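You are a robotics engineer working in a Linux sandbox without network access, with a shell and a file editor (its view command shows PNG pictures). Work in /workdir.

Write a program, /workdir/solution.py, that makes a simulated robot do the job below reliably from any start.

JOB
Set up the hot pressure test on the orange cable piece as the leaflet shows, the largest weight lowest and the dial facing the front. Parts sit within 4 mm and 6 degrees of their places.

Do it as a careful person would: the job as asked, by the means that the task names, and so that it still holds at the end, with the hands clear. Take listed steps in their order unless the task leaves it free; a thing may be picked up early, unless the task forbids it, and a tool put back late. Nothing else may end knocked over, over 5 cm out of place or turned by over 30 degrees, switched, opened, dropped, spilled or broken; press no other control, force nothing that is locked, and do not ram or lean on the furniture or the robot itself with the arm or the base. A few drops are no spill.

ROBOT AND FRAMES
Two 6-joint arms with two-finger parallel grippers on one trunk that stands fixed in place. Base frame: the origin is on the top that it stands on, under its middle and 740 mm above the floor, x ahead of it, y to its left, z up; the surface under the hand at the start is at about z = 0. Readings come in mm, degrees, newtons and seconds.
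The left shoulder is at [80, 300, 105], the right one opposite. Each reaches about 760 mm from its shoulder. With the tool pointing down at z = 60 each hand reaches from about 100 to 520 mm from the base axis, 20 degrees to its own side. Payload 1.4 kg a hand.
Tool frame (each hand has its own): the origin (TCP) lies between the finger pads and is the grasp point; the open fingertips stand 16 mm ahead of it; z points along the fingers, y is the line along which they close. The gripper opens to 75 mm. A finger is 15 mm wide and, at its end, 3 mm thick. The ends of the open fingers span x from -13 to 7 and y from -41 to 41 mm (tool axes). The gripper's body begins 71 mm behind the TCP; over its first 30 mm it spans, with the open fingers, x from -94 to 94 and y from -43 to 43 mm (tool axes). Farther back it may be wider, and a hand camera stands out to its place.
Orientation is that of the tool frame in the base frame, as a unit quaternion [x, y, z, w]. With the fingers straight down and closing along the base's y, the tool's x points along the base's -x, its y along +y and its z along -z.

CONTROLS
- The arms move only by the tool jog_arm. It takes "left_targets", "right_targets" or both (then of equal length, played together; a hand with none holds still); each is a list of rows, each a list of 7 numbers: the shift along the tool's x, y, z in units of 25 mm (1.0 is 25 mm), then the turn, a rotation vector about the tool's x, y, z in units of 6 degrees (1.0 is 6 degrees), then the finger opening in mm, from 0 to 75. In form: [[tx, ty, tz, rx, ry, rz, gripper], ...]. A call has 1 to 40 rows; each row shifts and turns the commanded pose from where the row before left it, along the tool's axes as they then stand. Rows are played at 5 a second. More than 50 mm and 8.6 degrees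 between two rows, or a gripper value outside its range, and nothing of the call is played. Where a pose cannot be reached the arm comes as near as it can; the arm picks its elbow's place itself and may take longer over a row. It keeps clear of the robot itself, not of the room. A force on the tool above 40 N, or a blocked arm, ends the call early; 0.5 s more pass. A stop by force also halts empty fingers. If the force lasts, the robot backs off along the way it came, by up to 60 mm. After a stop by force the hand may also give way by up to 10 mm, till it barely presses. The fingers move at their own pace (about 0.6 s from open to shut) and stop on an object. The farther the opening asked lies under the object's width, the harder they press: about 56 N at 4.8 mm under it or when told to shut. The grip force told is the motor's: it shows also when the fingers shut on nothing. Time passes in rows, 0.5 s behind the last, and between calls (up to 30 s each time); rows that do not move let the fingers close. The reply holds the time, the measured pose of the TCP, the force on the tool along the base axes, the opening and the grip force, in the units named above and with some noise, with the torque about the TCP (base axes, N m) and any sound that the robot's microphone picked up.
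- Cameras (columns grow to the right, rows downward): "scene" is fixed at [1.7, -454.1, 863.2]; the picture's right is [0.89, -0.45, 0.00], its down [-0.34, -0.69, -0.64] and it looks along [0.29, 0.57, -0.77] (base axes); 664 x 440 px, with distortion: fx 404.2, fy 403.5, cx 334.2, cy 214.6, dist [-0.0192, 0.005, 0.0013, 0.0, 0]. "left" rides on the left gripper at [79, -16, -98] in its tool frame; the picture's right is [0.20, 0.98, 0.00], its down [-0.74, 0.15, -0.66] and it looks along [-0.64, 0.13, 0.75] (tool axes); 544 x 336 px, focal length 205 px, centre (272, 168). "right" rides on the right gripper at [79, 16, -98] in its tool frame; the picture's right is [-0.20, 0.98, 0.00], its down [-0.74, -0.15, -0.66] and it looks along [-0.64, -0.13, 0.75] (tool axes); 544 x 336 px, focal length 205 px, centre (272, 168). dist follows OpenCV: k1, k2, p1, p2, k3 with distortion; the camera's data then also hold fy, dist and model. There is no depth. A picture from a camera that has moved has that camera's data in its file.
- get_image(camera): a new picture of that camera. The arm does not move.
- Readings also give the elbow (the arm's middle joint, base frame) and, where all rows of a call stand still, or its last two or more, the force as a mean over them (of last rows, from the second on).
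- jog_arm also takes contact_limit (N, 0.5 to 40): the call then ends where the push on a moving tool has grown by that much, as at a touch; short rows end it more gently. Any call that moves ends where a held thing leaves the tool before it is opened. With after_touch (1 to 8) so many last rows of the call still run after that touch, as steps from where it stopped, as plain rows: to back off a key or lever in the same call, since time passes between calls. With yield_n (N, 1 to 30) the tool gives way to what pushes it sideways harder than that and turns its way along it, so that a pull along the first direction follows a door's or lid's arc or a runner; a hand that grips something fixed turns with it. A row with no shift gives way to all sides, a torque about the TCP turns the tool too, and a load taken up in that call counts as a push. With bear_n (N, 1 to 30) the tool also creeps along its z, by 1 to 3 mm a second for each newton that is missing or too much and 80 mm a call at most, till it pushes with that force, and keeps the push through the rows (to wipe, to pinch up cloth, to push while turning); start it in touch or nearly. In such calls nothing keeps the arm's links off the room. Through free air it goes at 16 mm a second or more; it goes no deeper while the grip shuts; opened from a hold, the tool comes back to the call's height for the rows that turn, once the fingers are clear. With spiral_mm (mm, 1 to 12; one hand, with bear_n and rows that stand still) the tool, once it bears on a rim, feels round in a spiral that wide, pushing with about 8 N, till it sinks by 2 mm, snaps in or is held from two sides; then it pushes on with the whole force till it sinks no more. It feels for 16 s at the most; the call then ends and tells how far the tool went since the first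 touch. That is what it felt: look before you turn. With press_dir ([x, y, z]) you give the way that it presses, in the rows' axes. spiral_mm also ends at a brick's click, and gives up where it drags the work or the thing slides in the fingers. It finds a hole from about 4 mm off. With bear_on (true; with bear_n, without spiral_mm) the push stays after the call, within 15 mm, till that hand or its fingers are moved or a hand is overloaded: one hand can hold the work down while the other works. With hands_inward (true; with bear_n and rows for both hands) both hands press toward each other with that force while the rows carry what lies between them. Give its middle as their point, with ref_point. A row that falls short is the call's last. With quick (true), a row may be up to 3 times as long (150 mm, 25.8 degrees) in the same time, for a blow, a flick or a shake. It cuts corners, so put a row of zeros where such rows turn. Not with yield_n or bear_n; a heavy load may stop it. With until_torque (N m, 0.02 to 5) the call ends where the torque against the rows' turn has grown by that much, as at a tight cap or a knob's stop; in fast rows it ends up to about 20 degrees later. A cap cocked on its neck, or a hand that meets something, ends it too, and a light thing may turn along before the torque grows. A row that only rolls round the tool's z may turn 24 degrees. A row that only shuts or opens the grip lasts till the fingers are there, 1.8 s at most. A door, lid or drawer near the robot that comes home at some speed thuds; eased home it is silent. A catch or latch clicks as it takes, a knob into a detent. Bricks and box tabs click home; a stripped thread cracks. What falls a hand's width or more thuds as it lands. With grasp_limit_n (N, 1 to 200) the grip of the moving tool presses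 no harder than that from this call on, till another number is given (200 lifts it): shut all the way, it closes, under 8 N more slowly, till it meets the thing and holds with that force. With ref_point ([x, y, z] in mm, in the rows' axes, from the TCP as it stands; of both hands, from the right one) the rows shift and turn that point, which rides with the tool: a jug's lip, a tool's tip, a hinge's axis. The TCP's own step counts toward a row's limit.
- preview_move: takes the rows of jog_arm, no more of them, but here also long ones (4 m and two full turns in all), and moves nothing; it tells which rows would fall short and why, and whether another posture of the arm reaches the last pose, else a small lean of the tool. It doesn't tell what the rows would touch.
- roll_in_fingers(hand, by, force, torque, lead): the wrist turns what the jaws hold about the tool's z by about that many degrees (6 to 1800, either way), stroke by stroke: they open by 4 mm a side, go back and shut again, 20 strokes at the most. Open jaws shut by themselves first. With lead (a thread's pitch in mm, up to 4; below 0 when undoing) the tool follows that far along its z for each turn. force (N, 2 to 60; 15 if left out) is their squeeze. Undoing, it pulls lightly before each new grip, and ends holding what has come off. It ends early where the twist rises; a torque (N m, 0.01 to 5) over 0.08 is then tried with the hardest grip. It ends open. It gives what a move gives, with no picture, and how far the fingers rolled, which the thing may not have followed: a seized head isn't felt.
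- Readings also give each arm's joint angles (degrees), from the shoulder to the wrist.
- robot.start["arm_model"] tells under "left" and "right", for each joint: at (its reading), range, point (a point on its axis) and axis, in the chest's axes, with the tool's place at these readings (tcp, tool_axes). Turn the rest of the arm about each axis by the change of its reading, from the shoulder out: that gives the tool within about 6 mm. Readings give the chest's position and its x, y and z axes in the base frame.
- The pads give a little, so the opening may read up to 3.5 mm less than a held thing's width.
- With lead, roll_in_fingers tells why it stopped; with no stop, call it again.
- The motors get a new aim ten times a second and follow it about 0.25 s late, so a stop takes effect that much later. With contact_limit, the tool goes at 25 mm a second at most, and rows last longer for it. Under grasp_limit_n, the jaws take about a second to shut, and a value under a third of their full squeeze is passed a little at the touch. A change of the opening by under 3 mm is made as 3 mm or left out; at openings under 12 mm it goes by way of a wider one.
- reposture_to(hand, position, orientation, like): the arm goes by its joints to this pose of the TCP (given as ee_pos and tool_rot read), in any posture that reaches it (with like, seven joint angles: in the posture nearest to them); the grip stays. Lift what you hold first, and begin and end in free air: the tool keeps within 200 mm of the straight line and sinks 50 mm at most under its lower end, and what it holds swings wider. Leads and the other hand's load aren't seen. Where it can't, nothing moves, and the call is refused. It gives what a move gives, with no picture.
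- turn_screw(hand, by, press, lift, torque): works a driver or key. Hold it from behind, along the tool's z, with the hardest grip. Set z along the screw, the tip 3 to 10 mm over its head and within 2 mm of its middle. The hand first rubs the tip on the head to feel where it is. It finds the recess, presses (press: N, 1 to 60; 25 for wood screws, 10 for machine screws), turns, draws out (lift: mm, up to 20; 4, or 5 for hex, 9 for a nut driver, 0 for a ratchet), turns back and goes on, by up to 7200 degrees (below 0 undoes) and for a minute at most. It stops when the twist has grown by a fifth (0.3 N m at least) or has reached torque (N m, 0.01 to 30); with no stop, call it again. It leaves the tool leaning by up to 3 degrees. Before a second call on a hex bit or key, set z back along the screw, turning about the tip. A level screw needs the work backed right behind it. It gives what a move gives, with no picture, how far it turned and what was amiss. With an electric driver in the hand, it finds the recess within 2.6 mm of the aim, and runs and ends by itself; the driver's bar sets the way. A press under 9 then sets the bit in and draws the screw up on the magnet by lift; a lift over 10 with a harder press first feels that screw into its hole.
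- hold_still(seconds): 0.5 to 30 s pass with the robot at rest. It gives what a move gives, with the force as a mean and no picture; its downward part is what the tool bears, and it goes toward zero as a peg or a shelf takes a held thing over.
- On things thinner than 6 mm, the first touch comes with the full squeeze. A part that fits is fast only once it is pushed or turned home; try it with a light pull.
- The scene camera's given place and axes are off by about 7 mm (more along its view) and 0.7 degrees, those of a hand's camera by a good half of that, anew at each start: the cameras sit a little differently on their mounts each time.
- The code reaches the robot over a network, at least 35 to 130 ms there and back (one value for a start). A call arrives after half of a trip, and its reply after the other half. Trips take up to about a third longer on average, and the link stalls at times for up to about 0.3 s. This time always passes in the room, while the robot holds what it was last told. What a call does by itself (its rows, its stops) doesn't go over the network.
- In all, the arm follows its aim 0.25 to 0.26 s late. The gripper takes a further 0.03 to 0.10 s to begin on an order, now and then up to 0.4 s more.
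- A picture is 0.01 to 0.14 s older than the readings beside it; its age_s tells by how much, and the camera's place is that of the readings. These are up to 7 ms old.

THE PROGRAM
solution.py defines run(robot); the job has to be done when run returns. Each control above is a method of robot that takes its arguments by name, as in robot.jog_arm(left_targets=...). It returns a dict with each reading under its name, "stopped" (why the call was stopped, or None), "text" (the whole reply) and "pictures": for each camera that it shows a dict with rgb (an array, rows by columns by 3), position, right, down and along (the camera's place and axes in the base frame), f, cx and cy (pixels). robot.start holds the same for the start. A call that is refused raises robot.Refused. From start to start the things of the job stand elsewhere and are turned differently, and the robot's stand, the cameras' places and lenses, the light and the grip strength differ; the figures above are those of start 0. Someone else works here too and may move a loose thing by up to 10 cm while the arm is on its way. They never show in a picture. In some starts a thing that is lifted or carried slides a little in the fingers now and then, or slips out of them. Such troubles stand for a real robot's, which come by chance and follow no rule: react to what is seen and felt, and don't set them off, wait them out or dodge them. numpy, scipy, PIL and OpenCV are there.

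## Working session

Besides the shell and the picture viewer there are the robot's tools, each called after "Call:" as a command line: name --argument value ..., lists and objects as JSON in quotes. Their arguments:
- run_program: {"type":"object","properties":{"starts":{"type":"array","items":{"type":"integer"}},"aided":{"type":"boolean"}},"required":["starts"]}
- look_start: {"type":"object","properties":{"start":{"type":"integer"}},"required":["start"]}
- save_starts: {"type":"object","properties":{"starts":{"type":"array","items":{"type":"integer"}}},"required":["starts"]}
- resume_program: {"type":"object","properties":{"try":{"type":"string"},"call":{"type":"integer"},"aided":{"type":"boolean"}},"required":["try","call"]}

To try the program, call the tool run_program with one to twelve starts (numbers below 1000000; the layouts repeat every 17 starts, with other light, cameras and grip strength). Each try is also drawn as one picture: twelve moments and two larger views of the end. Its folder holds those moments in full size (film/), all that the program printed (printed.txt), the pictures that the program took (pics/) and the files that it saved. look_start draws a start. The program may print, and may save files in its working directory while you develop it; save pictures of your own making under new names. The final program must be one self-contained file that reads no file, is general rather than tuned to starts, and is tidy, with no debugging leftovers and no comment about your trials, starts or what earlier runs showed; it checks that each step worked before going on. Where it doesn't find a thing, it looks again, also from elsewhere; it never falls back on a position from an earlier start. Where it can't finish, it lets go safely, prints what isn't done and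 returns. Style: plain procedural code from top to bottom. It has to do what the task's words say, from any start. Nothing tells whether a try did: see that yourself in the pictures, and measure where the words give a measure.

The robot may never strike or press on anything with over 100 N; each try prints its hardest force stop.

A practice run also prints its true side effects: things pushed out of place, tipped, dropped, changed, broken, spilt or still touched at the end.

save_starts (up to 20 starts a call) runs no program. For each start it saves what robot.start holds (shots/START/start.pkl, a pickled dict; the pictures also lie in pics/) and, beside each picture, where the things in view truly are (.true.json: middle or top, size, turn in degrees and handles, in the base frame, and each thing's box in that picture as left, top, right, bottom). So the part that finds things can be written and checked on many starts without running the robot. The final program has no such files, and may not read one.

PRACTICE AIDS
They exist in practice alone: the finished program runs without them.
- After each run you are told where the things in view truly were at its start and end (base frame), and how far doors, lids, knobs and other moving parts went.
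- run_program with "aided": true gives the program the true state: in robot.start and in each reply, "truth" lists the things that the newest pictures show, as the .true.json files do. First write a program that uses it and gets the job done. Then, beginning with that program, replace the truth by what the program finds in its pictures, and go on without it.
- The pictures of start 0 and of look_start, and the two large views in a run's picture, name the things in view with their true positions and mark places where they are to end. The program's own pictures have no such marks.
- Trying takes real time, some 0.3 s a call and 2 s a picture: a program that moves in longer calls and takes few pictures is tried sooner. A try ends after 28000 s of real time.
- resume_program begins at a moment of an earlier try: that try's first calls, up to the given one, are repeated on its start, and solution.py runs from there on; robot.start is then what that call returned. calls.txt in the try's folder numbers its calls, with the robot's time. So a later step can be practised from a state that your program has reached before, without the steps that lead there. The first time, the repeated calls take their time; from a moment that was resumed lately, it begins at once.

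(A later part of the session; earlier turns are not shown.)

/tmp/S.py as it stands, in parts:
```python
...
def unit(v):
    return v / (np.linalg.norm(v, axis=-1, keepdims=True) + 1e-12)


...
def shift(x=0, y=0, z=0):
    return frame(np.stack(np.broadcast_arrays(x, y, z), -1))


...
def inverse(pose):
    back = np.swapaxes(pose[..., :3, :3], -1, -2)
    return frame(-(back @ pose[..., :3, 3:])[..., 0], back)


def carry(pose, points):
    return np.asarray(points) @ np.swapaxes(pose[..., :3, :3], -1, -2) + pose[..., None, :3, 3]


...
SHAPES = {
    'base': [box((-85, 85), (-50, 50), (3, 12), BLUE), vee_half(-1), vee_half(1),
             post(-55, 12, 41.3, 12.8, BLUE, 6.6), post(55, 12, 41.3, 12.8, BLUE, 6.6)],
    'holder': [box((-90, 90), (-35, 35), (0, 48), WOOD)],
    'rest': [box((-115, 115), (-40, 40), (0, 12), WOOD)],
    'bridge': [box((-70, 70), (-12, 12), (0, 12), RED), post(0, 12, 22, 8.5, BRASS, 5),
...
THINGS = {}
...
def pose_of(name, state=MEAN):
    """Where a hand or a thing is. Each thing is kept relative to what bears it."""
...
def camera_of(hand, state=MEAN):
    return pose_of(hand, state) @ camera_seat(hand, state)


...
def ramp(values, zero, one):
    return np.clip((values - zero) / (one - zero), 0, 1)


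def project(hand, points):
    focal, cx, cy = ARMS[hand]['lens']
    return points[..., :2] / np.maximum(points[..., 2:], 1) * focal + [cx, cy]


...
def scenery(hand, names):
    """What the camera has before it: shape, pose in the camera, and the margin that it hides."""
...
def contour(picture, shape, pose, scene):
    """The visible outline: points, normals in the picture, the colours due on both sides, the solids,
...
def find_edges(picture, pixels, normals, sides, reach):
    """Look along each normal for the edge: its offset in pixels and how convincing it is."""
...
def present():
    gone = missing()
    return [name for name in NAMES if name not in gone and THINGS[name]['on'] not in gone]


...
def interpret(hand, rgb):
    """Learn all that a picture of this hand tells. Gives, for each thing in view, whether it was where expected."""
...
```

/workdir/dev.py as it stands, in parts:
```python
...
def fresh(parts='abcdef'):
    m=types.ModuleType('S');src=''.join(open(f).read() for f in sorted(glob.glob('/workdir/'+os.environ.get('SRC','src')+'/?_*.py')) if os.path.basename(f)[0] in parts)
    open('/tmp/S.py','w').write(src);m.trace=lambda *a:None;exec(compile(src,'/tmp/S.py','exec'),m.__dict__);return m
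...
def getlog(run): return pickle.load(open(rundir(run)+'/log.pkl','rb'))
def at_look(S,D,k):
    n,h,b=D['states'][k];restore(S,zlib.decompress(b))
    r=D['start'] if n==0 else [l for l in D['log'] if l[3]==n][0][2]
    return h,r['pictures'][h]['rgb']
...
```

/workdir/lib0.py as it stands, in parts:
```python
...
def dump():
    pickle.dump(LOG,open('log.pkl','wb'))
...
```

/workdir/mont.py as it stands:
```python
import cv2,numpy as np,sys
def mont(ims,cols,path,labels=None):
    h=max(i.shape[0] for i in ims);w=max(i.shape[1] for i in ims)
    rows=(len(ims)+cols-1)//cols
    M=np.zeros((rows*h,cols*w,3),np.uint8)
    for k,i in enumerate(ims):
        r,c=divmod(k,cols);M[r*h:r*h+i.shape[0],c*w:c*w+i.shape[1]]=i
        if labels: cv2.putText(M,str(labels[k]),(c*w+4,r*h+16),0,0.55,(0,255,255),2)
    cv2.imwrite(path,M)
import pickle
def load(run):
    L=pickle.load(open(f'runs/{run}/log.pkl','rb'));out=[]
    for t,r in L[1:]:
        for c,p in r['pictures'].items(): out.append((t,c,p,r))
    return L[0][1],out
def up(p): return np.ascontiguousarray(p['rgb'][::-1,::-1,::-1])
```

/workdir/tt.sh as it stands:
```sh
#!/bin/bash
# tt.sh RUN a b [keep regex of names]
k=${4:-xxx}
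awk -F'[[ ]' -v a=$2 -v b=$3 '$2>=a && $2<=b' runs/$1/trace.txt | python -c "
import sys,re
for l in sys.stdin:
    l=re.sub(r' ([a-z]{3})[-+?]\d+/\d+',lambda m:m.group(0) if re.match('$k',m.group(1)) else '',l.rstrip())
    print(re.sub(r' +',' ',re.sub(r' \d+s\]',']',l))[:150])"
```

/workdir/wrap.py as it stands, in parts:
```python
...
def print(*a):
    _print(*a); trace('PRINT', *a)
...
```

Call:
run_program --starts '[127,128,129,130,131,132,133,134,135,136,140,141]'

```text
start 127: the program ran to its end; ended at 553 s after 293 calls; force stops 0; side effects: none; picture: runs/028_start127/film.png
truly, at the start (base frame, mm): guide rod middle [384.0, 388.0, 83.0], turned -96.0 degrees; guide rod middle [379.0, 338.0, 83.0], turned -96.0 degrees; cable test piece middle [411.0, -268.0, 31.0], turned 0.0 degrees; load yoke middle [405.0, 131.0, 37.0], turned 66.0 degrees; large ring weight middle [220.0, -166.0, 6.0], turned -24.0 degrees; medium ring weight middle [161.0, 24.0, 5.0], turned -96.0 degrees; small ring weight middle [286.0, -256.0, 4.0], turned -63.0 degrees; gauge bridge middle [125.0, 137.0, 11.0], turned -2.0 degrees; dent gauge middle [238.0, 392.0, 10.0], turned 170.0 degrees; drilled plywood holder middle [378.0, 328.0, 24.0], turned -96.0 degrees; plywood yoke rest middle [411.0, -180.0, 17.0], turned -90.0 degrees; pressure rig base middle [300.0, 80.0, 22.0], turned -90.0 degrees; leaflet middle [629.0, 63.0, 133.0], turned -88.0 degrees
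truly, at the end (base frame, mm): guide rod middle [300.0, 135.0, 91.0], turned -150.0 degrees; guide rod middle [300.0, 25.0, 91.0], turned -150.0 degrees; cable test piece middle [300.0, 80.0, 46.0], turned 0.0 degrees; load yoke middle [300.0, 80.0, 94.0], turned 90.0 degrees; large ring weight middle [300.0, 80.0, 86.0], turned -29.0 degrees; medium ring weight middle [299.0, 80.0, 97.0], turned -99.0 degrees; small ring weight middle [299.0, 79.0, 106.0], turned -7.0 degrees; gauge bridge middle [300.0, 80.0, 160.0], turned 90.0 degrees; dent gauge middle [300.0, 80.0, 185.0], turned -91.0 degrees; drilled plywood holder middle [378.0, 328.0, 24.0], turned -96.0 degrees; plywood yoke rest middle [412.0, -180.0, 17.0], turned -90.0 degrees; pressure rig base middle [300.0, 80.0, 22.0], turned -90.0 degrees
The test is set up.

start 128: the program ran to its end; ended at 561 s after 313 calls; force stops 0; side effects: none; picture: runs/028_start128/film.png
truly, at the start (base frame, mm): guide rod middle [475.0, 226.0, 83.0], turned -110.0 degrees; guide rod middle [458.0, 179.0, 83.0], turned -110.0 degrees; cable test piece middle [402.0, -371.0, 31.0], turned -5.0 degrees; load yoke middle [138.0, 22.0, 37.0], turned -122.0 degrees; medium ring weight middle [199.0, -159.0, 5.0], turned -85.0 degrees; small ring weight middle [301.0, -282.0, 4.0], turned -104.0 degrees; gauge bridge middle [305.0, 155.0, 11.0], turned 60.0 degrees; dent gauge middle [167.0, 126.0, 10.0], turned -99.0 degrees; plywood yoke rest middle [410.0, -283.0, 17.0], turned -95.0 degrees; drilled plywood holder middle [455.0, 170.0, 24.0], turned -110.0 degrees; pressure rig base middle [300.0, -20.0, 22.0], turned -90.0 degrees; leaflet middle [659.0, -1.0, 133.0], turned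 -91.0 degrees
truly, at the end (base frame, mm): guide rod middle [300.0, 35.0, 91.0], turned -151.0 degrees; guide rod middle [300.0, -75.0, 91.0], turned -164.0 degrees; cable test piece middle [300.0, -20.0, 46.0], turned 0.0 degrees; load yoke middle [299.0, -20.0, 94.0], turned -90.0 degrees; large ring weight middle [299.0, -20.0, 86.0], turned -44.0 degrees; medium ring weight middle [299.0, -19.0, 97.0], turned -101.0 degrees; small ring weight middle [299.0, -19.0, 106.0], turned 32.0 degrees; gauge bridge middle [300.0, -20.0, 160.0], turned 90.0 degrees; dent gauge middle [300.0, -20.0, 185.0], turned -91.0 degrees; plywood yoke rest middle [410.0, -283.0, 17.0], turned -95.0 degrees; drilled plywood holder middle [455.0, 170.0, 24.0], turned -110.0 degrees; pressure rig base middle [300.0, -20.0, 22.0], turned -90.0 degrees
The test is set up.

start 129: the program ran to its end; ended at 676 s after 351 calls; force stops 0; side effects: none; picture: runs/028_start129/film.png
truly, at the start (base frame, mm): guide rod middle [264.0, 509.0, 83.0], turned -61.0 degrees; guide rod middle [288.0, 465.0, 83.0], turned -61.0 degrees; cable test piece middle [469.0, -196.0, 31.0], turned 12.0 degrees; load yoke middle [449.0, 198.0, 37.0], turned 153.0 degrees; large ring weight middle [186.0, 12.0, 6.0], turned -106.0 degrees; medium ring weight middle [301.0, -28.0, 5.0], turned 52.0 degrees; small ring weight middle [273.0, -210.0, 4.0], turned -55.0 degrees; gauge bridge middle [205.0, 315.0, 11.0], turned -4.0 degrees; dent gauge middle [545.0, 396.0, 10.0], turned -105.0 degrees; pressure rig base middle [300.0, 180.0, 22.0], turned -90.0 degrees; drilled plywood holder middle [293.0, 457.0, 24.0], turned -61.0 degrees; plywood yoke rest middle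 [450.0, -110.0, 17.0], turned -78.0 degrees; leaflet middle [675.0, 112.0, 133.0], turned -93.0 degrees
truly, at the end (base frame, mm): guide rod middle [299.0, 235.0, 91.0], turned -120.0 degrees; guide rod middle [300.0, 125.0, 91.0], turned -135.0 degrees; cable test piece middle [297.0, 180.0, 46.0], turned 0.0 degrees; load yoke middle [299.0, 180.0, 94.0], turned 90.0 degrees; large ring weight middle [299.0, 181.0, 86.0], turned -133.0 degrees; medium ring weight middle [299.0, 181.0, 97.0], turned 40.0 degrees; small ring weight middle [298.0, 181.0, 106.0], turned -5.0 degrees; gauge bridge middle [300.0, 180.0, 160.0], turned 90.0 degrees; dent gauge middle [300.0, 180.0, 185.0], turned -90.0 degrees; drilled plywood holder middle [293.0, 456.0, 24.0], turned -60.0 degrees; pressure rig base middle [300.0, 180.0, 22.0], turned -90.0 degrees; plywood yoke rest middle [451.0, -111.0, 17.0], turned -78.0 degrees
The outer rod did not go in.
The test is set up.

start 130: the program ran to its end; ended at 734 s after 372 calls; force stops 0; side effects: none; picture: runs/028_start130/film.png
truly, at the start (base frame, mm): guide rod middle [299.0, 375.0, 83.0], turned -54.0 degrees; guide rod middle [329.0, 335.0, 83.0], turned -54.0 degrees; cable test piece middle [329.0, -361.0, 31.0], turned -13.0 degrees; load yoke middle [338.0, -194.0, 49.0], turned 151.0 degrees; large ring weight middle [140.0, -189.0, 6.0], turned -80.0 degrees; medium ring weight middle [216.0, -145.0, 5.0], turned 149.0 degrees; small ring weight middle [194.0, -338.0, 4.0], turned -71.0 degrees; gauge bridge middle [72.0, 158.0, 11.0], turned -1.0 degrees; dent gauge middle [402.0, 20.0, 10.0], turned 80.0 degrees; drilled plywood holder middle [335.0, 327.0, 24.0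], turned -54.0 degrees; plywood yoke rest middle [348.0, -275.0, 17.0], turned -103.0 degrees; leaflet middle [610.0, 99.0, 133.0], turned -92.0 degrees; pressure rig base middle [250.0, 30.0, 22.0], turned -90.0 degrees
truly, at the end (base frame, mm): guide rod middle [250.0, -25.0, 91.0], turned -60.0 degrees; guide rod middle [250.0, 85.0, 91.0], turned -105.0 degrees; cable test piece middle [251.0, 30.0, 46.0], turned -180.0 degrees; load yoke middle [250.0, 30.0, 94.0], turned 90.0 degrees; large ring weight middle [251.0, 30.0, 86.0], turned 65.0 degrees; medium ring weight middle [250.0, 31.0, 97.0], turned 169.0 degrees; small ring weight middle [251.0, 31.0, 106.0], turned 134.0 degrees; gauge bridge middle [250.0, 30.0, 160.0], turned -90.0 degrees; dent gauge middle [249.0, 30.0, 185.0], turned -90.0 degrees; drilled plywood holder middle [335.0, 326.0, 24.0], turned -54.0 degrees; plywood yoke rest middle [348.0, -275.0, 17.0], turned -103.0 degrees; pressure rig base middle [250.0, 30.0, 22.0], turned -90.0 degrees
The right arm stopped: stopped in row 5 (right hand): the held thing left the tool; the commanded pose is now the measured one
The bridge slipped out of the fingers.
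The right arm stopped: out of reach
The right arm stopped: out of reach
The test is set up.

start 131: the program ran to its end; ended at 616 s after 322 calls; force stops 0; side effects: none; picture: runs/028_start131/film.png
truly, at the start (base frame, mm): guide rod middle [446.0, 275.0, 83.0], turned -69.0 degrees; guide rod middle [464.0, 228.0, 83.0], turned -69.0 degrees; cable test piece middle [450.0, -261.0, 31.0], turned -5.0 degrees; load yoke middle [198.0, -145.0, 37.0], turned -88.0 degrees; large ring weight middle [263.0, -173.0, 6.0], turned -86.0 degrees; medium ring weight middle [270.0, -71.0, 5.0], turned 147.0 degrees; small ring weight middle [364.0, -198.0, 4.0], turned -31.0 degrees; gauge bridge middle [482.0, 394.0, 11.0], turned 149.0 degrees; dent gauge middle [252.0, 311.0, 10.0], turned 167.0 degrees; drilled plywood holder middle [467.0, 219.0, 24.0], turned -69.0 degrees; plywood yoke rest middle [458.0, -174.0, 17.0], turned -95.0 degrees; pressure rig base middle [300.0, 80.0, 22.0], turned -90.0 degrees; leaflet middle [677.0, 143.0, 133.0], turned -89.0 degrees
truly, at the end (base frame, mm): guide rod middle [300.0, 25.0, 91.0], turned -60.0 degrees; guide rod middle [300.0, 135.0, 91.0], turned -105.0 degrees; cable test piece middle [300.0, 80.0, 46.0], turned 0.0 degrees; load yoke middle [299.0, 80.0, 94.0], turned -90.0 degrees; large ring weight middle [299.0, 80.0, 86.0], turned -95.0 degrees; medium ring weight middle [299.0, 80.0, 97.0], turned 108.0 degrees; small ring weight middle [298.0, 80.0, 106.0], turned 27.0 degrees; gauge bridge middle [300.0, 80.0, 160.0], turned 90.0 degrees; dent gauge middle [299.0, 80.0, 185.0], turned -90.0 degrees; drilled plywood holder middle [467.0, 219.0, 24.0], turned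 -69.0 degrees; pressure rig base middle [300.0, 80.0, 22.0], turned -90.0 degrees; plywood yoke rest middle [458.0, -174.0, 17.0], turned -95.0 degrees
The left arm stopped: stopped in row 4 (left hand): the held thing left the tool; the commanded pose is now the measured one
The yoke slipped out of the fingers.
The test is set up.

start 132: the program ran to its end; ended at 761 s after 362 calls; force stops 0; side effects: none; picture: runs/028_start132/film.png
truly, at the start (base frame, mm): guide rod middle [382.0, 151.0, 83.0], turned -52.0 degrees; guide rod middle [413.0, 111.0, 83.0], turned -52.0 degrees; cable test piece middle [371.0, -503.0, 31.0], turned -12.0 degrees; load yoke middle [223.0, -304.0, 39.0], turned -154.0 degrees; large ring weight middle [176.0, -388.0, 6.0], turned -99.0 degrees; medium ring weight middle [261.0, -291.0, 5.0], turned -7.0 degrees; small ring weight middle [255.0, -387.0, 4.0], turned 18.0 degrees; gauge bridge middle [160.0, 46.0, 11.0], turned -30.0 degrees; dent gauge middle [186.0, -159.0, 10.0], turned 0.0 degrees; plywood yoke rest middle [389.0, -417.0, 17.0], turned -102.0 degrees; drilled plywood holder middle [419.0, 103.0, 24.0], turned -52.0 degrees; pressure rig base middle [300.0, -120.0, 22.0], turned -90.0 degrees; leaflet middle [651.0, -134.0, 133.0], turned -92.0 degrees
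truly, at the end (base frame, mm): guide rod middle [300.0, -175.0, 91.0], turned -89.0 degrees; guide rod middle [300.0, -65.0, 91.0], turned -79.0 degrees; cable test piece middle [300.0, -120.0, 46.0], turned 0.0 degrees; load yoke middle [299.0, -120.0, 94.0], turned 90.0 degrees; large ring weight middle [299.0, -120.0, 86.0], turned 80.0 degrees; medium ring weight middle [300.0, -120.0, 97.0], turned 88.0 degrees; small ring weight middle [299.0, -121.0, 106.0], turned 96.0 degrees; gauge bridge middle [300.0, -120.0, 160.0], turned -90.0 degrees; dent gauge middle [300.0, -120.0, 185.0], turned -90.0 degrees; plywood yoke rest middle [389.0, -417.0, 17.0], turned -102.0 degrees; pressure rig base middle [300.0, -120.0, 22.0], turned -90.0 degrees; drilled plywood holder middle [418.0, 104.0, 24.0], turned -52.0 degrees
The test is set up.

start 133: the program ran to its end; ended at 644 s after 348 calls; force stops 0; side effects: none; picture: runs/028_start133/film.png
truly, at the start (base frame, mm): guide rod middle [438.0, 417.0, 83.0], turned -94.0 degrees; guide rod middle [435.0, 367.0, 83.0], turned -94.0 degrees; cable test piece middle [447.0, -290.0, 31.0], turned 8.0 degrees; load yoke middle [542.0, -124.0, 12.0], turned -99.0 degrees; large ring weight middle [184.0, -188.0, 6.0], turned -87.0 degrees; medium ring weight middle [261.0, -96.0, 5.0], turned -127.0 degrees; small ring weight middle [249.0, -176.0, 4.0], turned -67.0 degrees; gauge bridge middle [203.0, 268.0, 11.0], turned -80.0 degrees; drilled plywood holder middle [434.0, 357.0, 24.0], turned -94.0 degrees; plywood yoke rest middle [434.0, -203.0, 17.0], turned -82.0 degrees; pressure rig base middle [300.0, 80.0, 22.0], turned -90.0 degrees; leaflet middle [652.0, 93.0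, 133.0], turned -88.0 degrees
truly, at the end (base frame, mm): guide rod middle [300.0, 135.0, 91.0], turned -149.0 degrees; guide rod middle [300.0, 25.0, 91.0], turned -149.0 degrees; cable test piece middle [298.0, 80.0, 46.0], turned 0.0 degrees; load yoke middle [300.0, 80.0, 94.0], turned -90.0 degrees; large ring weight middle [300.0, 80.0, 86.0], turned -84.0 degrees; medium ring weight middle [300.0, 81.0, 97.0], turned -130.0 degrees; small ring weight middle [300.0, 80.0, 106.0], turned -55.0 degrees; gauge bridge middle [300.0, 80.0, 160.0], turned -90.0 degrees; dent gauge middle [300.0, 80.0, 185.0], turned -90.0 degrees; drilled plywood holder middle [434.0, 357.0, 24.0], turned -94.0 degrees; plywood yoke rest middle [434.0, -204.0, 17.0], turned -82.0 degrees; pressure rig base middle [300.0, 80.0, 22.0], turned -90.0 degrees
The right arm stopped: out of reach
The test is set up.

start 134: the program ran to its end; ended at 688 s after 360 calls; force stops 0; side effects: none; picture: runs/028_start134/film.png
truly, at the start (base frame, mm): guide rod middle [379.0, 492.0, 83.0], turned -97.0 degrees; guide rod middle [372.0, 442.0, 83.0], turned -97.0 degrees; cable test piece middle [443.0, -191.0, 31.0], turned 4.0 degrees; load yoke middle [324.0, -6.0, 37.0], turned -162.0 degrees; large ring weight middle [186.0, 17.0, 6.0], turned -102.0 degrees; medium ring weight middle [294.0, 15.0, 5.0], turned 2.0 degrees; small ring weight middle [127.0, -186.0, 4.0], turned 110.0 degrees; gauge bridge middle [217.0, 389.0, 11.0], turned 125.0 degrees; dent gauge middle [420.0, 128.0, 10.0], turned 154.0 degrees; drilled plywood holder middle [371.0, 432.0, 24.0], turned -97.0 degrees; plywood yoke rest middle [436.0, -103.0, 17.0], turned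 -86.0 degrees; pressure rig base middle [300.0, 180.0, 22.0], turned -90.0 degrees; leaflet middle [617.0, 303.0, 133.0], turned -91.0 degrees
truly, at the end (base frame, mm): guide rod middle [300.0, 235.0, 91.0], turned -135.0 degrees; guide rod middle [300.0, 125.0, 91.0], turned 148.0 degrees; cable test piece middle [300.0, 180.0, 46.0], turned 0.0 degrees; load yoke middle [300.0, 180.0, 94.0], turned -90.0 degrees; large ring weight middle [300.0, 181.0, 86.0], turned -118.0 degrees; medium ring weight middle [300.0, 181.0, 97.0], turned -37.0 degrees; small ring weight middle [300.0, 181.0, 106.0], turned -137.0 degrees; gauge bridge middle [300.0, 180.0, 160.0], turned 90.0 degrees; dent gauge middle [300.0, 180.0, 185.0], turned -92.0 degrees; drilled plywood holder middle [371.0, 432.0, 24.0], turned -97.0 degrees; pressure rig base middle [300.0, 180.0, 22.0], turned -90.0 degrees; leaflet middle [617.0, 303.0, 133.0], turned -91.0 degrees; plywood yoke rest middle [436.0, -104.0, 17.0], turned -86.0 degrees
The outer rod did not go in.
The left arm stopped: out of reach
The test is set up.

start 135: the program ran to its end; ended at 865 s after 396 calls; force stops 0; side effects: none; picture: runs/028_start135/film.png
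truly, at the start (base frame, mm): guide rod middle [362.0, 285.0, 83.0], turned -84.0 degrees; guide rod middle [368.0, 235.0, 83.0], turned -84.0 degrees; cable test piece middle [428.0, -385.0, 31.0], turned 14.0 degrees; load yoke middle [259.0, -344.0, 37.0], turned -67.0 degrees; large ring weight middle [160.0, -194.0, 6.0], turned -76.0 degrees; medium ring weight middle [204.0, -115.0, 5.0], turned 64.0 degrees; small ring weight middle [227.0, -366.0, 4.0], turned -118.0 degrees; gauge bridge middle [112.0, 77.0, 11.0], turned -50.0 degrees; dent gauge middle [272.0, 268.0, 10.0], turned -119.0 degrees; plywood yoke rest middle [407.0, -300.0, 17.0], turned -76.0 degrees; drilled plywood holder middle [369.0, 225.0, 24.0], turned -84.0 degrees; pressure rig base middle [300.0, -20.0, 22.0], turned -90.0 degrees; leaflet middle [640.0, 32.0, 133.0], turned -96.0 degrees
truly, at the end (base frame, mm): guide rod middle [300.0, -75.0, 91.0], turned -60.0 degrees; guide rod middle [300.0, 35.0, 91.0], turned -105.0 degrees; cable test piece middle [299.0, -20.0, 46.0], turned 0.0 degrees; load yoke middle [300.0, -20.0, 94.0], turned -90.0 degrees; large ring weight middle [299.0, -20.0, 86.0], turned 3.0 degrees; medium ring weight middle [300.0, -19.0, 97.0], turned 69.0 degrees; small ring weight middle [299.0, -20.0, 106.0], turned -4.0 degrees; gauge bridge middle [301.0, -20.0, 160.0], turned -90.0 degrees; dent gauge middle [302.0, -20.0, 185.0], turned -90.0 degrees; drilled plywood holder middle [369.0, 225.0, 24.0], turned -84.0 degrees; plywood yoke rest middle [407.0, -300.0, 17.0], turned -76.0 degrees; pressure rig base middle [300.0, -20.0, 22.0], turned -90.0 degrees
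The test is set up.

start 136: the program ran to its end; ended at 612 s after 313 calls; force stops 0; side effects: none; picture: runs/028_start136/film.png
truly, at the start (base frame, mm): guide rod middle [388.0, 454.0, 83.0], turned -104.0 degrees; guide rod middle [376.0, 406.0, 83.0], turned -104.0 degrees; cable test piece middle [412.0, -302.0, 31.0], turned -7.0 degrees; load yoke middle [469.0, 67.0, 37.0], turned 174.0 degrees; large ring weight middle [165.0, -126.0, 6.0], turned -69.0 degrees; medium ring weight middle [286.0, -73.0, 5.0], turned -113.0 degrees; small ring weight middle [140.0, -208.0, 4.0], turned -76.0 degrees; gauge bridge middle [153.0, 290.0, 11.0], turned -78.0 degrees; dent gauge middle [394.0, 265.0, 10.0], turned -35.0 degrees; drilled plywood holder middle [373.0, 396.0, 24.0], turned -104.0 degrees; plywood yoke rest middle [423.0, -215.0, 17.0], turned -97.0 degrees; pressure rig base middle [300.0, 80.0, 22.0], turned -90.0 degrees; leaflet middle [669.0, 93.0, 133.0], turned -92.0 degrees
truly, at the end (base frame, mm): guide rod middle [300.0, 135.0, 91.0], turned -162.0 degrees; guide rod middle [300.0, 25.0, 91.0], turned -180.0 degrees; cable test piece middle [299.0, 80.0, 46.0], turned 0.0 degrees; load yoke middle [299.0, 80.0, 94.0], turned -90.0 degrees; large ring weight middle [299.0, 81.0, 86.0], turned -76.0 degrees; medium ring weight middle [299.0, 81.0, 97.0], turned -126.0 degrees; small ring weight middle [299.0, 80.0, 106.0], turned 94.0 degrees; gauge bridge middle [300.0, 80.0, 160.0], turned 90.0 degrees; dent gauge middle [300.0, 80.0, 185.0], turned -90.0 degrees; drilled plywood holder middle [373.0, 396.0, 24.0], turned -104.0 degrees; plywood yoke rest middle [423.0, -215.0, 17.0], turned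 -97.0 degrees; pressure rig base middle [300.0, 80.0, 22.0], turned -90.0 degrees
The test is set up.

start 140: the program ran to its end; ended at 884 s after 496 calls; force stops 0; side effects: none; picture: runs/028_start140/film.png
truly, at the start (base frame, mm): guide rod middle [695.0, -137.0, 83.0], turned -166.0 degrees; guide rod middle [647.0, -149.0, 83.0], turned -166.0 degrees; cable test piece middle [133.0, -101.0, 31.0], turned -103.0 degrees; load yoke middle [77.0, 81.0, 37.0], turned 171.0 degrees; large ring weight middle [247.0, 19.0, 6.0], turned -155.0 degrees; medium ring weight middle [342.0, 58.0, 5.0], turned 139.0 degrees; small ring weight middle [146.0, 135.0, 4.0], turned -174.0 degrees; gauge bridge middle [621.0, 105.0, 11.0], turned -73.0 degrees; dent gauge middle [418.0, -156.0, 10.0], turned -59.0 degrees; leaflet middle [366.0, -373.0, 133.0], turned -176.0 degrees; plywood yoke rest middle [219.0, -121.0, 17.0], turned 167.0 degrees; pressure rig base middle [480.0, 0.0, 22.0], turned 180.0 degrees; drilled plywood holder middle [637.0, -151.0, 24.0], turned -166.0 degrees
truly, at the end (base frame, mm): guide rod middle [535.0, 0.0, 91.0], turned -90.0 degrees; guide rod middle [425.0, 0.0, 91.0], turned -150.0 degrees; cable test piece middle [480.0, -1.0, 46.0], turned 90.0 degrees; load yoke middle [480.0, 1.0, 94.0], turned -180.0 degrees; large ring weight middle [480.0, 1.0, 86.0], turned -54.0 degrees; medium ring weight middle [480.0, 1.0, 97.0], turned 106.0 degrees; small ring weight middle [480.0, 1.0, 106.0], turned -148.0 degrees; gauge bridge middle [480.0, 0.0, 160.0], turned 0.0 degrees; dent gauge middle [480.0, -1.0, 185.0], turned 178.0 degrees; plywood yoke rest middle [219.0, -121.0, 17.0],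 turned 167.0 degrees; pressure rig base middle [480.0, 0.0, 22.0], turned -180.0 degrees; leaflet middle [366.0, -373.0, 133.0], turned -176.0 degrees; drilled plywood holder middle [632.0, -153.0, 24.0], turned -166.0 degrees
The yoke did not go in.
The left arm stopped: stopped in row 5 (left hand): the held thing left the tool; the commanded pose is now the measured one
The small weight slipped out of the fingers.
The left arm has met something.
The bridge did not go in.
The test is set up.

start 141: the program ran to its end; ended at 1139 s after 612 calls; force stops 0; side effects: none; picture: runs/028_start141/film.png
truly, at the start (base frame, mm): guide rod middle [351.0, 41.0, 83.0], turned -127.0 degrees; guide rod middle [321.0, 1.0, 83.0], turned -127.0 degrees; cable test piece middle [315.0, -559.0, 31.0], turned 8.0 degrees; load yoke middle [129.0, -678.0, 12.0], turned -154.0 degrees; large ring weight middle [150.0, -474.0, 6.0], turned 42.0 degrees; medium ring weight middle [140.0, -387.0, 5.0], turned -76.0 degrees; small ring weight middle [153.0, -577.0, 4.0], turned -100.0 degrees; gauge bridge middle [-22.0, -159.0, 11.0], turned -83.0 degrees; dent gauge middle [345.0, -205.0, 10.0], turned 154.0 degrees; leaflet middle [537.0, -282.0, 133.0], turned -98.0 degrees; plywood yoke rest middle [302.0, -472.0, 17.0], turned -82.0 degrees; pressure rig base middle [200.0, -220.0, 22.0], turned -90.0 degrees; drilled plywood holder middle [315.0, -7.0, 24.0], turned -127.0 degrees
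truly, at the end (base frame, mm): guide rod middle [200.0, -165.0, 91.0], turned -166.0 degrees; guide rod middle [200.0, -275.0, 91.0], turned 150.0 degrees; cable test piece middle [201.0, -220.0, 46.0], turned -180.0 degrees; load yoke middle [199.0, -220.0, 94.0], turned 90.0 degrees; large ring weight middle [200.0, -221.0, 86.0], turned -144.0 degrees; medium ring weight middle [199.0, -221.0, 97.0], turned 66.0 degrees; small ring weight middle [199.0, -220.0, 106.0], turned -28.0 degrees; gauge bridge middle [200.0, -220.0, 160.0], turned -90.0 degrees; dent gauge middle [200.0, -220.0, 185.0], turned -90.0 degrees; plywood yoke rest middle [302.0, -473.0, 17.0], turned -82.0 degrees; pressure rig base middle [200.0, -220.0, 22.0], turned -90.0 degrees; leaflet middle [537.0, -282.0, 133.0], turned -98.0 degrees
The outer rod did not go in.
The outer rod did not go in.
The right arm stopped: out of reach
The gauge did not go in.
The gauge did not go in.
The gauge did not go in.
The gauge did not go in.
The gauge did not go in.
The test is set up.
```

```bash
cd /workdir && for d in runs/028_*; do echo -n "${d#runs/}: "; awk '/plan cable/{on=1; h=$5} /plan yoke/{on=0} on&&/ down /{gsub(/[][]/," "); d=$4","$5} /seated\? cable/{gsub(/[][]/," "); s=$5","$6; if(s!=p) printf "%s %s>%s | ", substr(h,1,1), d, s; p=s} END{print ""}' $d/trace.txt; done | cut -c1-230; grep -n 'plan gauge' runs/028_start141/trace.txt; ./tt.sh 028_start141 440 612 'gau|bri' | grep -vE 'lag|pick|direct|gap|watch' | head -90
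```

```text
028_start127: r 1.1,-0.3>-0.2,-0.2 | r 1.1,-0.3>0.,-0.1 | 
028_start128: r -0.6,0.1>-0.2,0.1 | r -0.6,0.1>-0.3,0.3 | 
028_start129: l 0.1,0.1>-1.9,0.3 | l 0.1,0.1>-2.3,0.2 | 
028_start130: r 1.,-0.>0.7,-0. | r 1.,-0.>0.8,-0. | 
028_start131: r 0.7,-0.5>-0.2,-0.1 | r 0.7,-0.5>0.1,0.2 | 
028_start132: r 2.,-0.3>0.4,0.1 | r 2.,-0.3>0.7,0. | 
028_start133: r 0.8,1.5>-1.4,0.1 | r 0.8,1.5>-2.,0.1 | 
028_start134: l 0.7,-0.6>2.5,-0. | l -3.8,-0.5>1.,0.5 | l -3.8,-0.5>0.1,0.1 | 
028_start135: r 0.7,-0.>-0.5,-0. | r 0.7,-0.>-0.6,0.3 | 
028_start136: r -0.1,-0.3>-0.8,0. | r -0.1,-0.3>-1.5,0.4 | 
028_start140: r 0.1,-0.4>0.4,-1.3 | r 0.1,-0.4>0.8,-0.7 | 
028_start141: r 0.7,0.2>1.5,-0.1 | r 0.7,0.2>1.,-0.7 | 
276:[387 119s] plan gauge right 53 None lean 0.3
291:[409 126s] plan gauge right 53 base lean 38.79
369:[503 158s] plan gauge right 53 base lean 38.92
443:[589 188s] plan gauge left 20 base lean 60.29
[440] strayed bridge [-0. -0. 0.] 82.99 15.43 0.75
[440] strayed gauge [-0.1 13.7 8.9] 85.1 39.08 0.71
[440] look 122 r bri+75/231 gau+71/257
[440] down [ 3.2 0.4 1.4 7.2 -10.1 -1.7] [-0.6 0.3 0.6]
[440] PRINT The gauge did not go in.
[442] look 123 r bri+95/73 gau+60/285
[442] insert gauge merit 26.73 [ 0.8 -1.3]
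[445] look 124 r bri+99/111 gau+69/284
[447] strayed gauge [ 0. -0. 0.] 24.28 -15.63 0.94
[447] look 125 l bri+83/139 gau+94/44
[447] over [ 0.1 -3. 26.5 -4.7 8.4 0.6]
[449] look 126 l bri+87/136 gau+94/40
[450] look 127 r bri+94/130 gau+60/246
[450] over [-0.1 -0.3 8.6 -1.3 -0.7 -0.4]
[457] look 128 l bri+81/121 gau+96/22
[457] entered [ 0.7 -1. 1. ]
[459] look 129 l bri+81/84
[460] strayed gauge [-0.4 13.7 8.9] 84.09 37.92 0.71
[460] look 130 r bri+77/242 gau+71/262
[460] down [ 3.2 1.1 1.4 6.6 -9.4 -1. ] [-1. -0.1 1.1]
[460] PRINT The gauge did not go in.
[462] look 131 r bri+94/74 gau+61/285
[462] insert gauge merit 26.72 [ 0.8 -1.3]
[465] look 132 r bri+96/109 gau+70/284
[467] strayed gauge [ 0. -0. 0.] 11.62 -18.82 0.58
[467] look 133 l bri+87/144 gau+58/54
[467] over [-0. -1.5 26. -6.2 8.9 0.6]
[469] look 134 l bri+87/140 gau+69/58
[470] strayed gauge [-0.3 7.1 3.5] 57.45 20.62 0.58
[470] look 135 r bri+91/128 gau+58/288
[470] over [ 1.2 1.8 10.3 6.2 -9.5 -0.3]
[478] look 136 l bri+80/134 gau-21/36
[478] entered [0.9 0.4 4.1]
[480] look 137 l bri+73/137 gau-6/48
[481] look 138 r bri+87/190 gau+60/270
[481] down [11.6 6.2 28.4 3.7 -7.1 -1.3] [-3.8 -0.3 10.2]
[483] look 139 l bri+77/142 gau-8/48
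[484] look 140 r bri+84/196 gau+62/266
[484] down [14.5 9.2 27.2 3.6 -6.8 -0.4] [-3.1 0.1 10.8]
[484] PRINT The gauge did not go in.
[486] strayed gauge [ 1.5 -16.1 0.5] 105.39 59.45 0.69
[486] look 141 r bri+98/69 gau+69/287
[486] insert gauge merit -99.0 [-0.1 -1.4]
[486] lay gauge 18.14 [ 129.2 -687.3 9.4]
[490] look 142 r gau+84/267
[503] look 143 r gau+76/183
[503] via 92.07 74.72 [ 130. -690. 10.]
[503] plan gauge right 53 base lean 38.92
[506] look 144 r gau+73/217
[509] look 145 r gau+70/280
[515] look 146 r gau+79/250
[515] insert gauge merit 26.15 [0. 0.]
[518] look 147 r bri+97/122 gau+65/243
[520] strayed gauge [ 0. -0. 0.] 17.04 -3.42 0.68
[520] look 148 l bri+88/146 gau+68/57
[520] over [-4.6 -3.5 19.4 -3.3 5.3 -0.6]
[527] look 149 l bri+85/144 gau+77/54
[528] look 150 r bri+92/140 gau+59/232
[528] over [-0.7 -0.8 5.9 -1.1 -0.1 -0.1]
[535] look 151 l bri+86/140 gau+73/37
[535] entered [-0.7 -0.5 -0.8]
[538] look 152 l bri+80/101
[539] strayed gauge [-0.1 12.8 10.9] 74.9 40.42 0.68
[539] look 153 r bri+76/234 gau+68/242
[539] down [ 3.4 0.3 1.5 7.2 -10.9 -1.3] [ 1. -0.6 2.2]
[539] PRINT The gauge did not go in.
[541] look 154 r bri+91/81 gau+57/268
[541] insert gauge merit 26.83 [ 0.7 -1.3]
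[544] look 155 r bri+89/124 gau+77/269
[546] strayed gauge [ 0. -0. 0.] 14.04 -22.85 0.58
[546] look 156 l bri+79/146 gau+58/75
[546] over [-1.2 -2.7 23.6 -7.2 9.3 0.9]
[548] look 157 l bri+79/144 gau+72/79
[549] strayed gauge [-0. 12.5 10.7] 83.18 42.44 0.66
[549] look 158 r bri+95/128 gau+66/289
[549] over [ 1.5 1. 9.8 8.3 -11. -0.8]
[556] look 159 l bri+69/137 gau-16/41
[556] entered [-1.1 0.5 -0.1]
[558] look 160 l bri+56/107 gau-8/30
[559] look 161 r bri+81/212 gau+73/246
[559] down [-3. -0.1 14.2 1.5 -2.5 -0.2] [-3.8 -1. 9.5]
[561] look 162 l bri+62/113 gau-26/31
[562] look 163 r bri+84/219 gau+71/239
[562] down [ 0.3 2.1 13.8 1.7 -2.5 -0.1] [-4.9 -3.6 9.6]
[562] PRINT The gauge did not go in.
[564] look 164 r bri+96/132 gau+76/265
[564] insert gauge merit 26.8 [ 1.4 -0.5]
[567] look 165 r bri+98/120 gau+75/254
[569] look 166 l bri+85/146 gau-12/56
[569] over [ 0.9 -0.2 23. -1.3 2.8 0.2]
```

```bash
cd /workdir && export OMP_NUM_THREADS=1; cat see.py | head -20; python see.py 028_start141 127,129,130,133 1.3
```

```text
from dev import *
# python see.py RUN k1,k2[,..] [scale] [raw]
S=fresh();D=getlog(sys.argv[1]);ims=[];sc=float(sys.argv[3]) if len(sys.argv)>3 else 1.4
for k in map(int,sys.argv[2].split(',')):
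    h,rgb=at_look(S,D,k);pic=S.interpret(h,rgb)
    ims.append(draw(S,pic,rgb,sc) if len(sys.argv)<5 else cv2.resize(np.ascontiguousarray(rgb[::-1,::-1,::-1]),None,fx=sc,fy=sc,interpolation=cv2.INTER_CUBIC))
mont(ims,min(2 if sc>1.05 else 3,len(ims)),'v/a.png',sys.argv[2].split(','))
```

View /workdir/v/a.png

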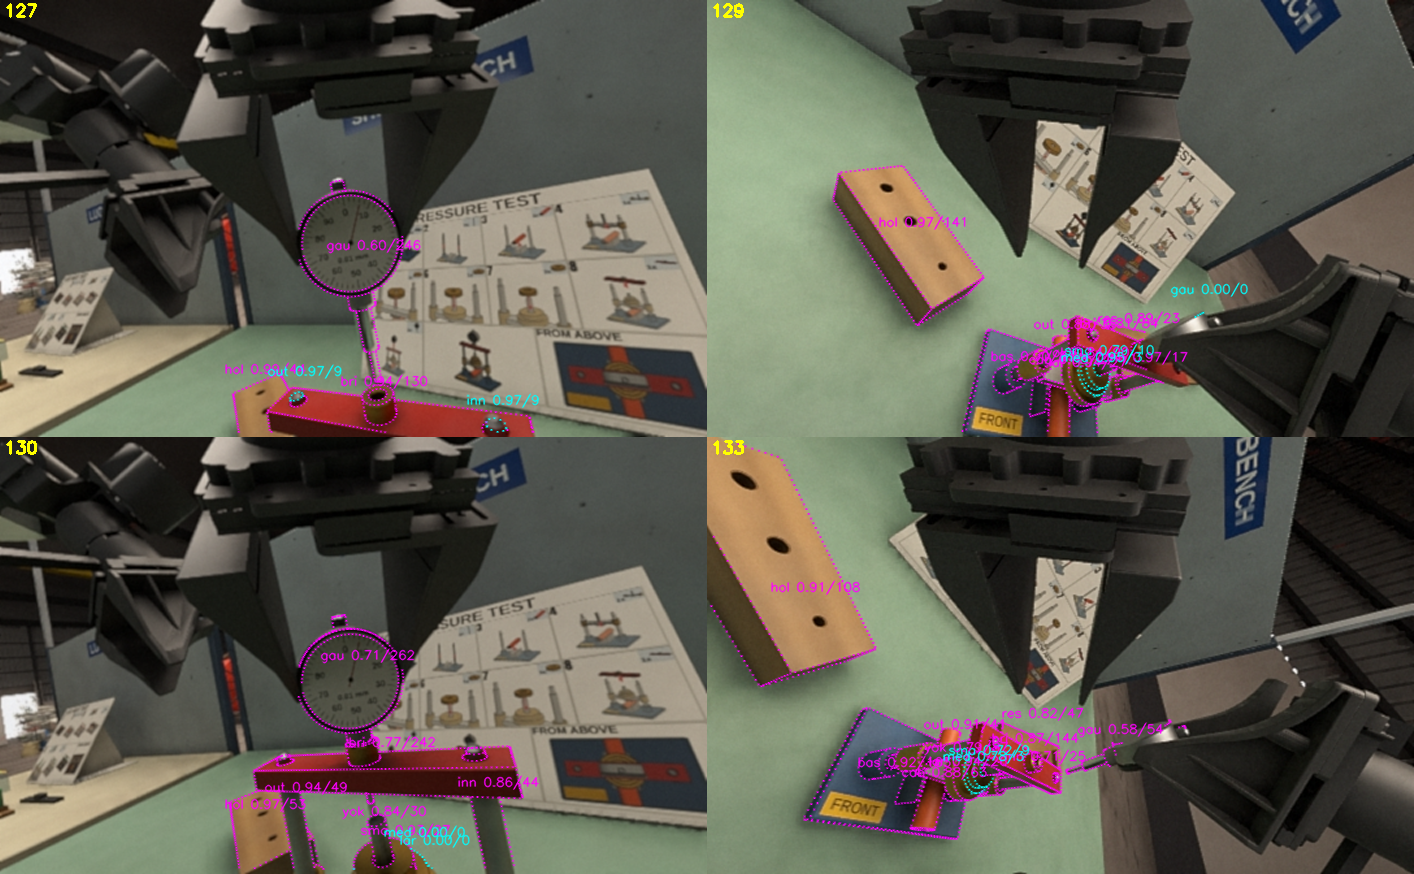

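```bash
cd /workdir && export OMP_NUM_THREADS=1; cat > t36.py <<'EOF'
from dev import *
S=fresh();D=getlog(sys.argv[1]);k=int(sys.argv[2]);ims=[]
for mode in (0,1):
    h,rgb=at_look(S,D,k)
    if mode==0: st=S.strays;S.strays=lambda *a:[]
    else: S.strays=st
    pic=S.interpret(h,rgb);r=pic['fits']['gauge'];print(r['score'],r['count'],r['evidence'])
    scene=S.scenery(h,[o for o in S.present() if o!='gauge']);T=r['pose']
    P,N,sd,so,L=S.contour(pic,S.SHAPES['gauge'],T,scene);uv=S.project(h,S.carry(T,P))
    off,m=S.find_edges(pic,uv,N,sd,2);match=S.ramp(m*S.ramp(abs(off),1.5,.6),.15,.45);tell=(sd[0]!=sd[1])&(sd!=S.MIRROR).all(0)
    for s in np.unique(so): 
        q=(so==s)&tell;print('  solid',s,(so==s).sum(),q.sum(),match[q].mean().round(2) if q.any() else '',m[q].mean().round(2) if q.any() else '')
    c=uv.mean(0).astype(int)+[0,-10];z=5;x0,y0=c-[55,80];im=cv2.resize(np.ascontiguousarray(rgb[y0:y0+160,x0:x0+110,::-1]),None,fx=z,fy=z,interpolation=cv2.INTER_CUBIC)
    im=np.uint8(255*(im/255)**0.6)
    for u,a,t in zip(uv,match,tell): cv2.circle(im,tuple(((u-[x0,y0]+.5)*z).round().astype(int)),2,(0,int(255*a),int(255*(1-a))) if t else (255,128,0),-1)
    ims.append(im[::-1,::-1])
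cv2.imwrite('v/a.png',np.hstack(ims))
EOF
python t36.py 028_start141 130; grep -h -B0 "strayed gauge" runs/02[2-8]*/trace.txt | awk '{gsub(/[][]/," "); if (($6>2||$6<-2)) print}' | wc -l;  grep "strayed gauge" runs/0[12][0-9]*/trace.txt | awk '{l=$0; gsub(/[][]/," "); if (($7>2||$7<-2)) print l}' | cut -c1-120
```

```text
0.516777061408257 200 37.91982493878512
  solid 0 79 79 0.83 0.62
  solid 1 80 80 0.54 0.46
  solid 4 10 10 0.17 0.27
  solid 6 21 15 0.13 0.15
  solid 7 13 13 0.44 0.41
0.7063739295033409 262 84.08767928236563
  solid 0 110 110 0.88 0.66
  solid 1 82 82 0.56 0.45
  solid 3 9 9 1.0 0.82
  solid 4 16 16 0.48 0.37
  solid 6 13 13 0.77 0.61
  solid 7 18 17 0.63 0.46
117
runs/017_start0/trace.txt:[289 64s]       strayed gauge [-1.7 -3.  -1. ] 13.63 -1.39 0.81
runs/017_start7/trace.txt:[288 74s]       strayed gauge [-0.1  4.5  3.5] 28.17 10.34 0.59
runs/019_start39/trace.txt:[660 195s]       strayed gauge [0.2 7.1 4.3] 42.51 16.92 0.55
runs/019_start44/trace.txt:[345 101s]       strayed gauge [0.  7.8 4.2] 43.7 29.1 0.56
runs/020_start54/trace.txt:[715 275s]       strayed gauge [ 0.  10.1  3.1] 44.37 27.22 0.58
runs/020_start61/trace.txt:[348 95s]       strayed gauge [-0.  9.  0.] 56.96 37.59 0.64
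runs/024_start102/trace.txt:[372 123s]       strayed gauge [-1.6 -3.9 -1.2] 76.25 54.57 0.72
runs/026_start121/trace.txt:[301 98s]       strayed gauge [ 0.  14.   9.8] 42.24 7.83 0.71
runs/026_start121/trace.txt:[332 107s]       strayed gauge [  0.5 -10.1  -2.6] 43.94 31.57 0.78
runs/028_start141/trace.txt:[440 136s]       strayed gauge [-0.1 13.7  8.9] 85.1 39.08 0.71
runs/028_start141/trace.txt:[460 144s]       strayed gauge [-0.4 13.7  8.9] 84.09 37.92 0.71
runs/028_start141/trace.txt:[470 149s]       strayed gauge [-0.3  7.1  3.5] 57.45 20.62 0.58
runs/028_start141/trace.txt:[486 155s]       strayed gauge [  1.5 -16.1   0.5] 105.39 59.45 0.69
runs/028_start141/trace.txt:[539 169s]       strayed gauge [-0.1 12.8 10.9] 74.9 40.42 0.68
runs/028_start141/trace.txt:[549 175s]       strayed gauge [-0.  12.5 10.7] 83.18 42.44 0.66
```

View /workdir/v/a.png

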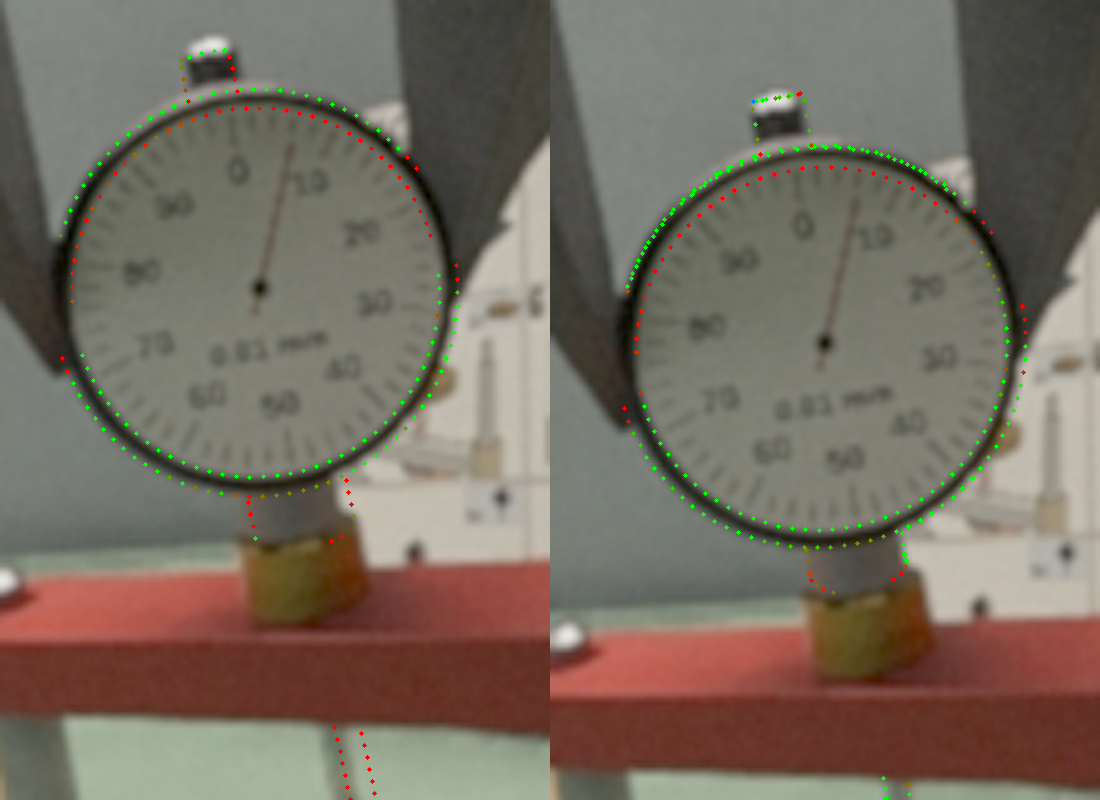

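```bash
cd /workdir && export OMP_NUM_THREADS=1; cat > t37.py <<'EOF'
from dev import *
S=fresh();cases=[]
for run in sorted(glob.glob('runs/02[568]_*')):
    D=getlog(run[5:])
    for k,(n,h,b) in enumerate(D['states']):
        d=pickle.loads(zlib.decompress(b))
        if 'gauge' not in d['THINGS'] or d['THINGS']['gauge']['lost'] or n==0: continue
        h,rgb=at_look(S,D,k);T=S.inverse(S.camera_of(h))@S.pose_of('gauge')@S.shift(z=21)
        far=np.linalg.norm(T[:3,3]);uv=S.project(h,T[:3,3])
        if far>300 or not(30<uv[0]<514 and 30<uv[1]<306) or T[2,3]<30: continue
        eye=S.unit(S.inverse(T)[:3,3])
        cases.append(dict(run=run[5:],k=k,h=h,rgb=rgb,b=b,on=S.THINGS['gauge']['on'],far=far,uv=uv,ang=np.degrees(np.arccos(-eye[1]))))
pickle.dump(cases,open('/tmp/gc.pkl','wb'));print(len(cases))
EOF
python t37.py; cat > t38.py <<'EOF'
from dev import *
S=fresh();C=pickle.load(open('/tmp/gc.pkl','rb'));ims=[]
for lo,hi in ((0,12),(12,20),(20,28),(28,36),(36,45),(45,55),(55,70),(70,90)):
  cs=[c for c in C if lo<=c['ang']<hi and c['far']<175];print(lo,hi,len(cs))
  for c in cs[::max(len(cs)//3,1)][:3]:
    x,y=c['uv'].astype(int);r=int(36*205/c['far']);im=cv2.copyMakeBorder(c['rgb'][...,::-1],99,99,99,99,0)[y+99-r:y+99+r,x+99-r:x+99+r]
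    im=np.uint8(255*(cv2.resize(im,(230,230),interpolation=cv2.INTER_CUBIC)/255)**.7)[::-1,::-1].copy();cv2.putText(im,'%d %s'%(c['ang'],c['on']),(2,14),0,.5,(0,255,255));ims.append(im)
mont(ims,6,'v/a.png')
EOF
python t38.py
```

```text
838
0 12 85
12 20 43
20 28 18
28 36 33
36 45 32
45 55 2
55 70 11
70 90 55
```

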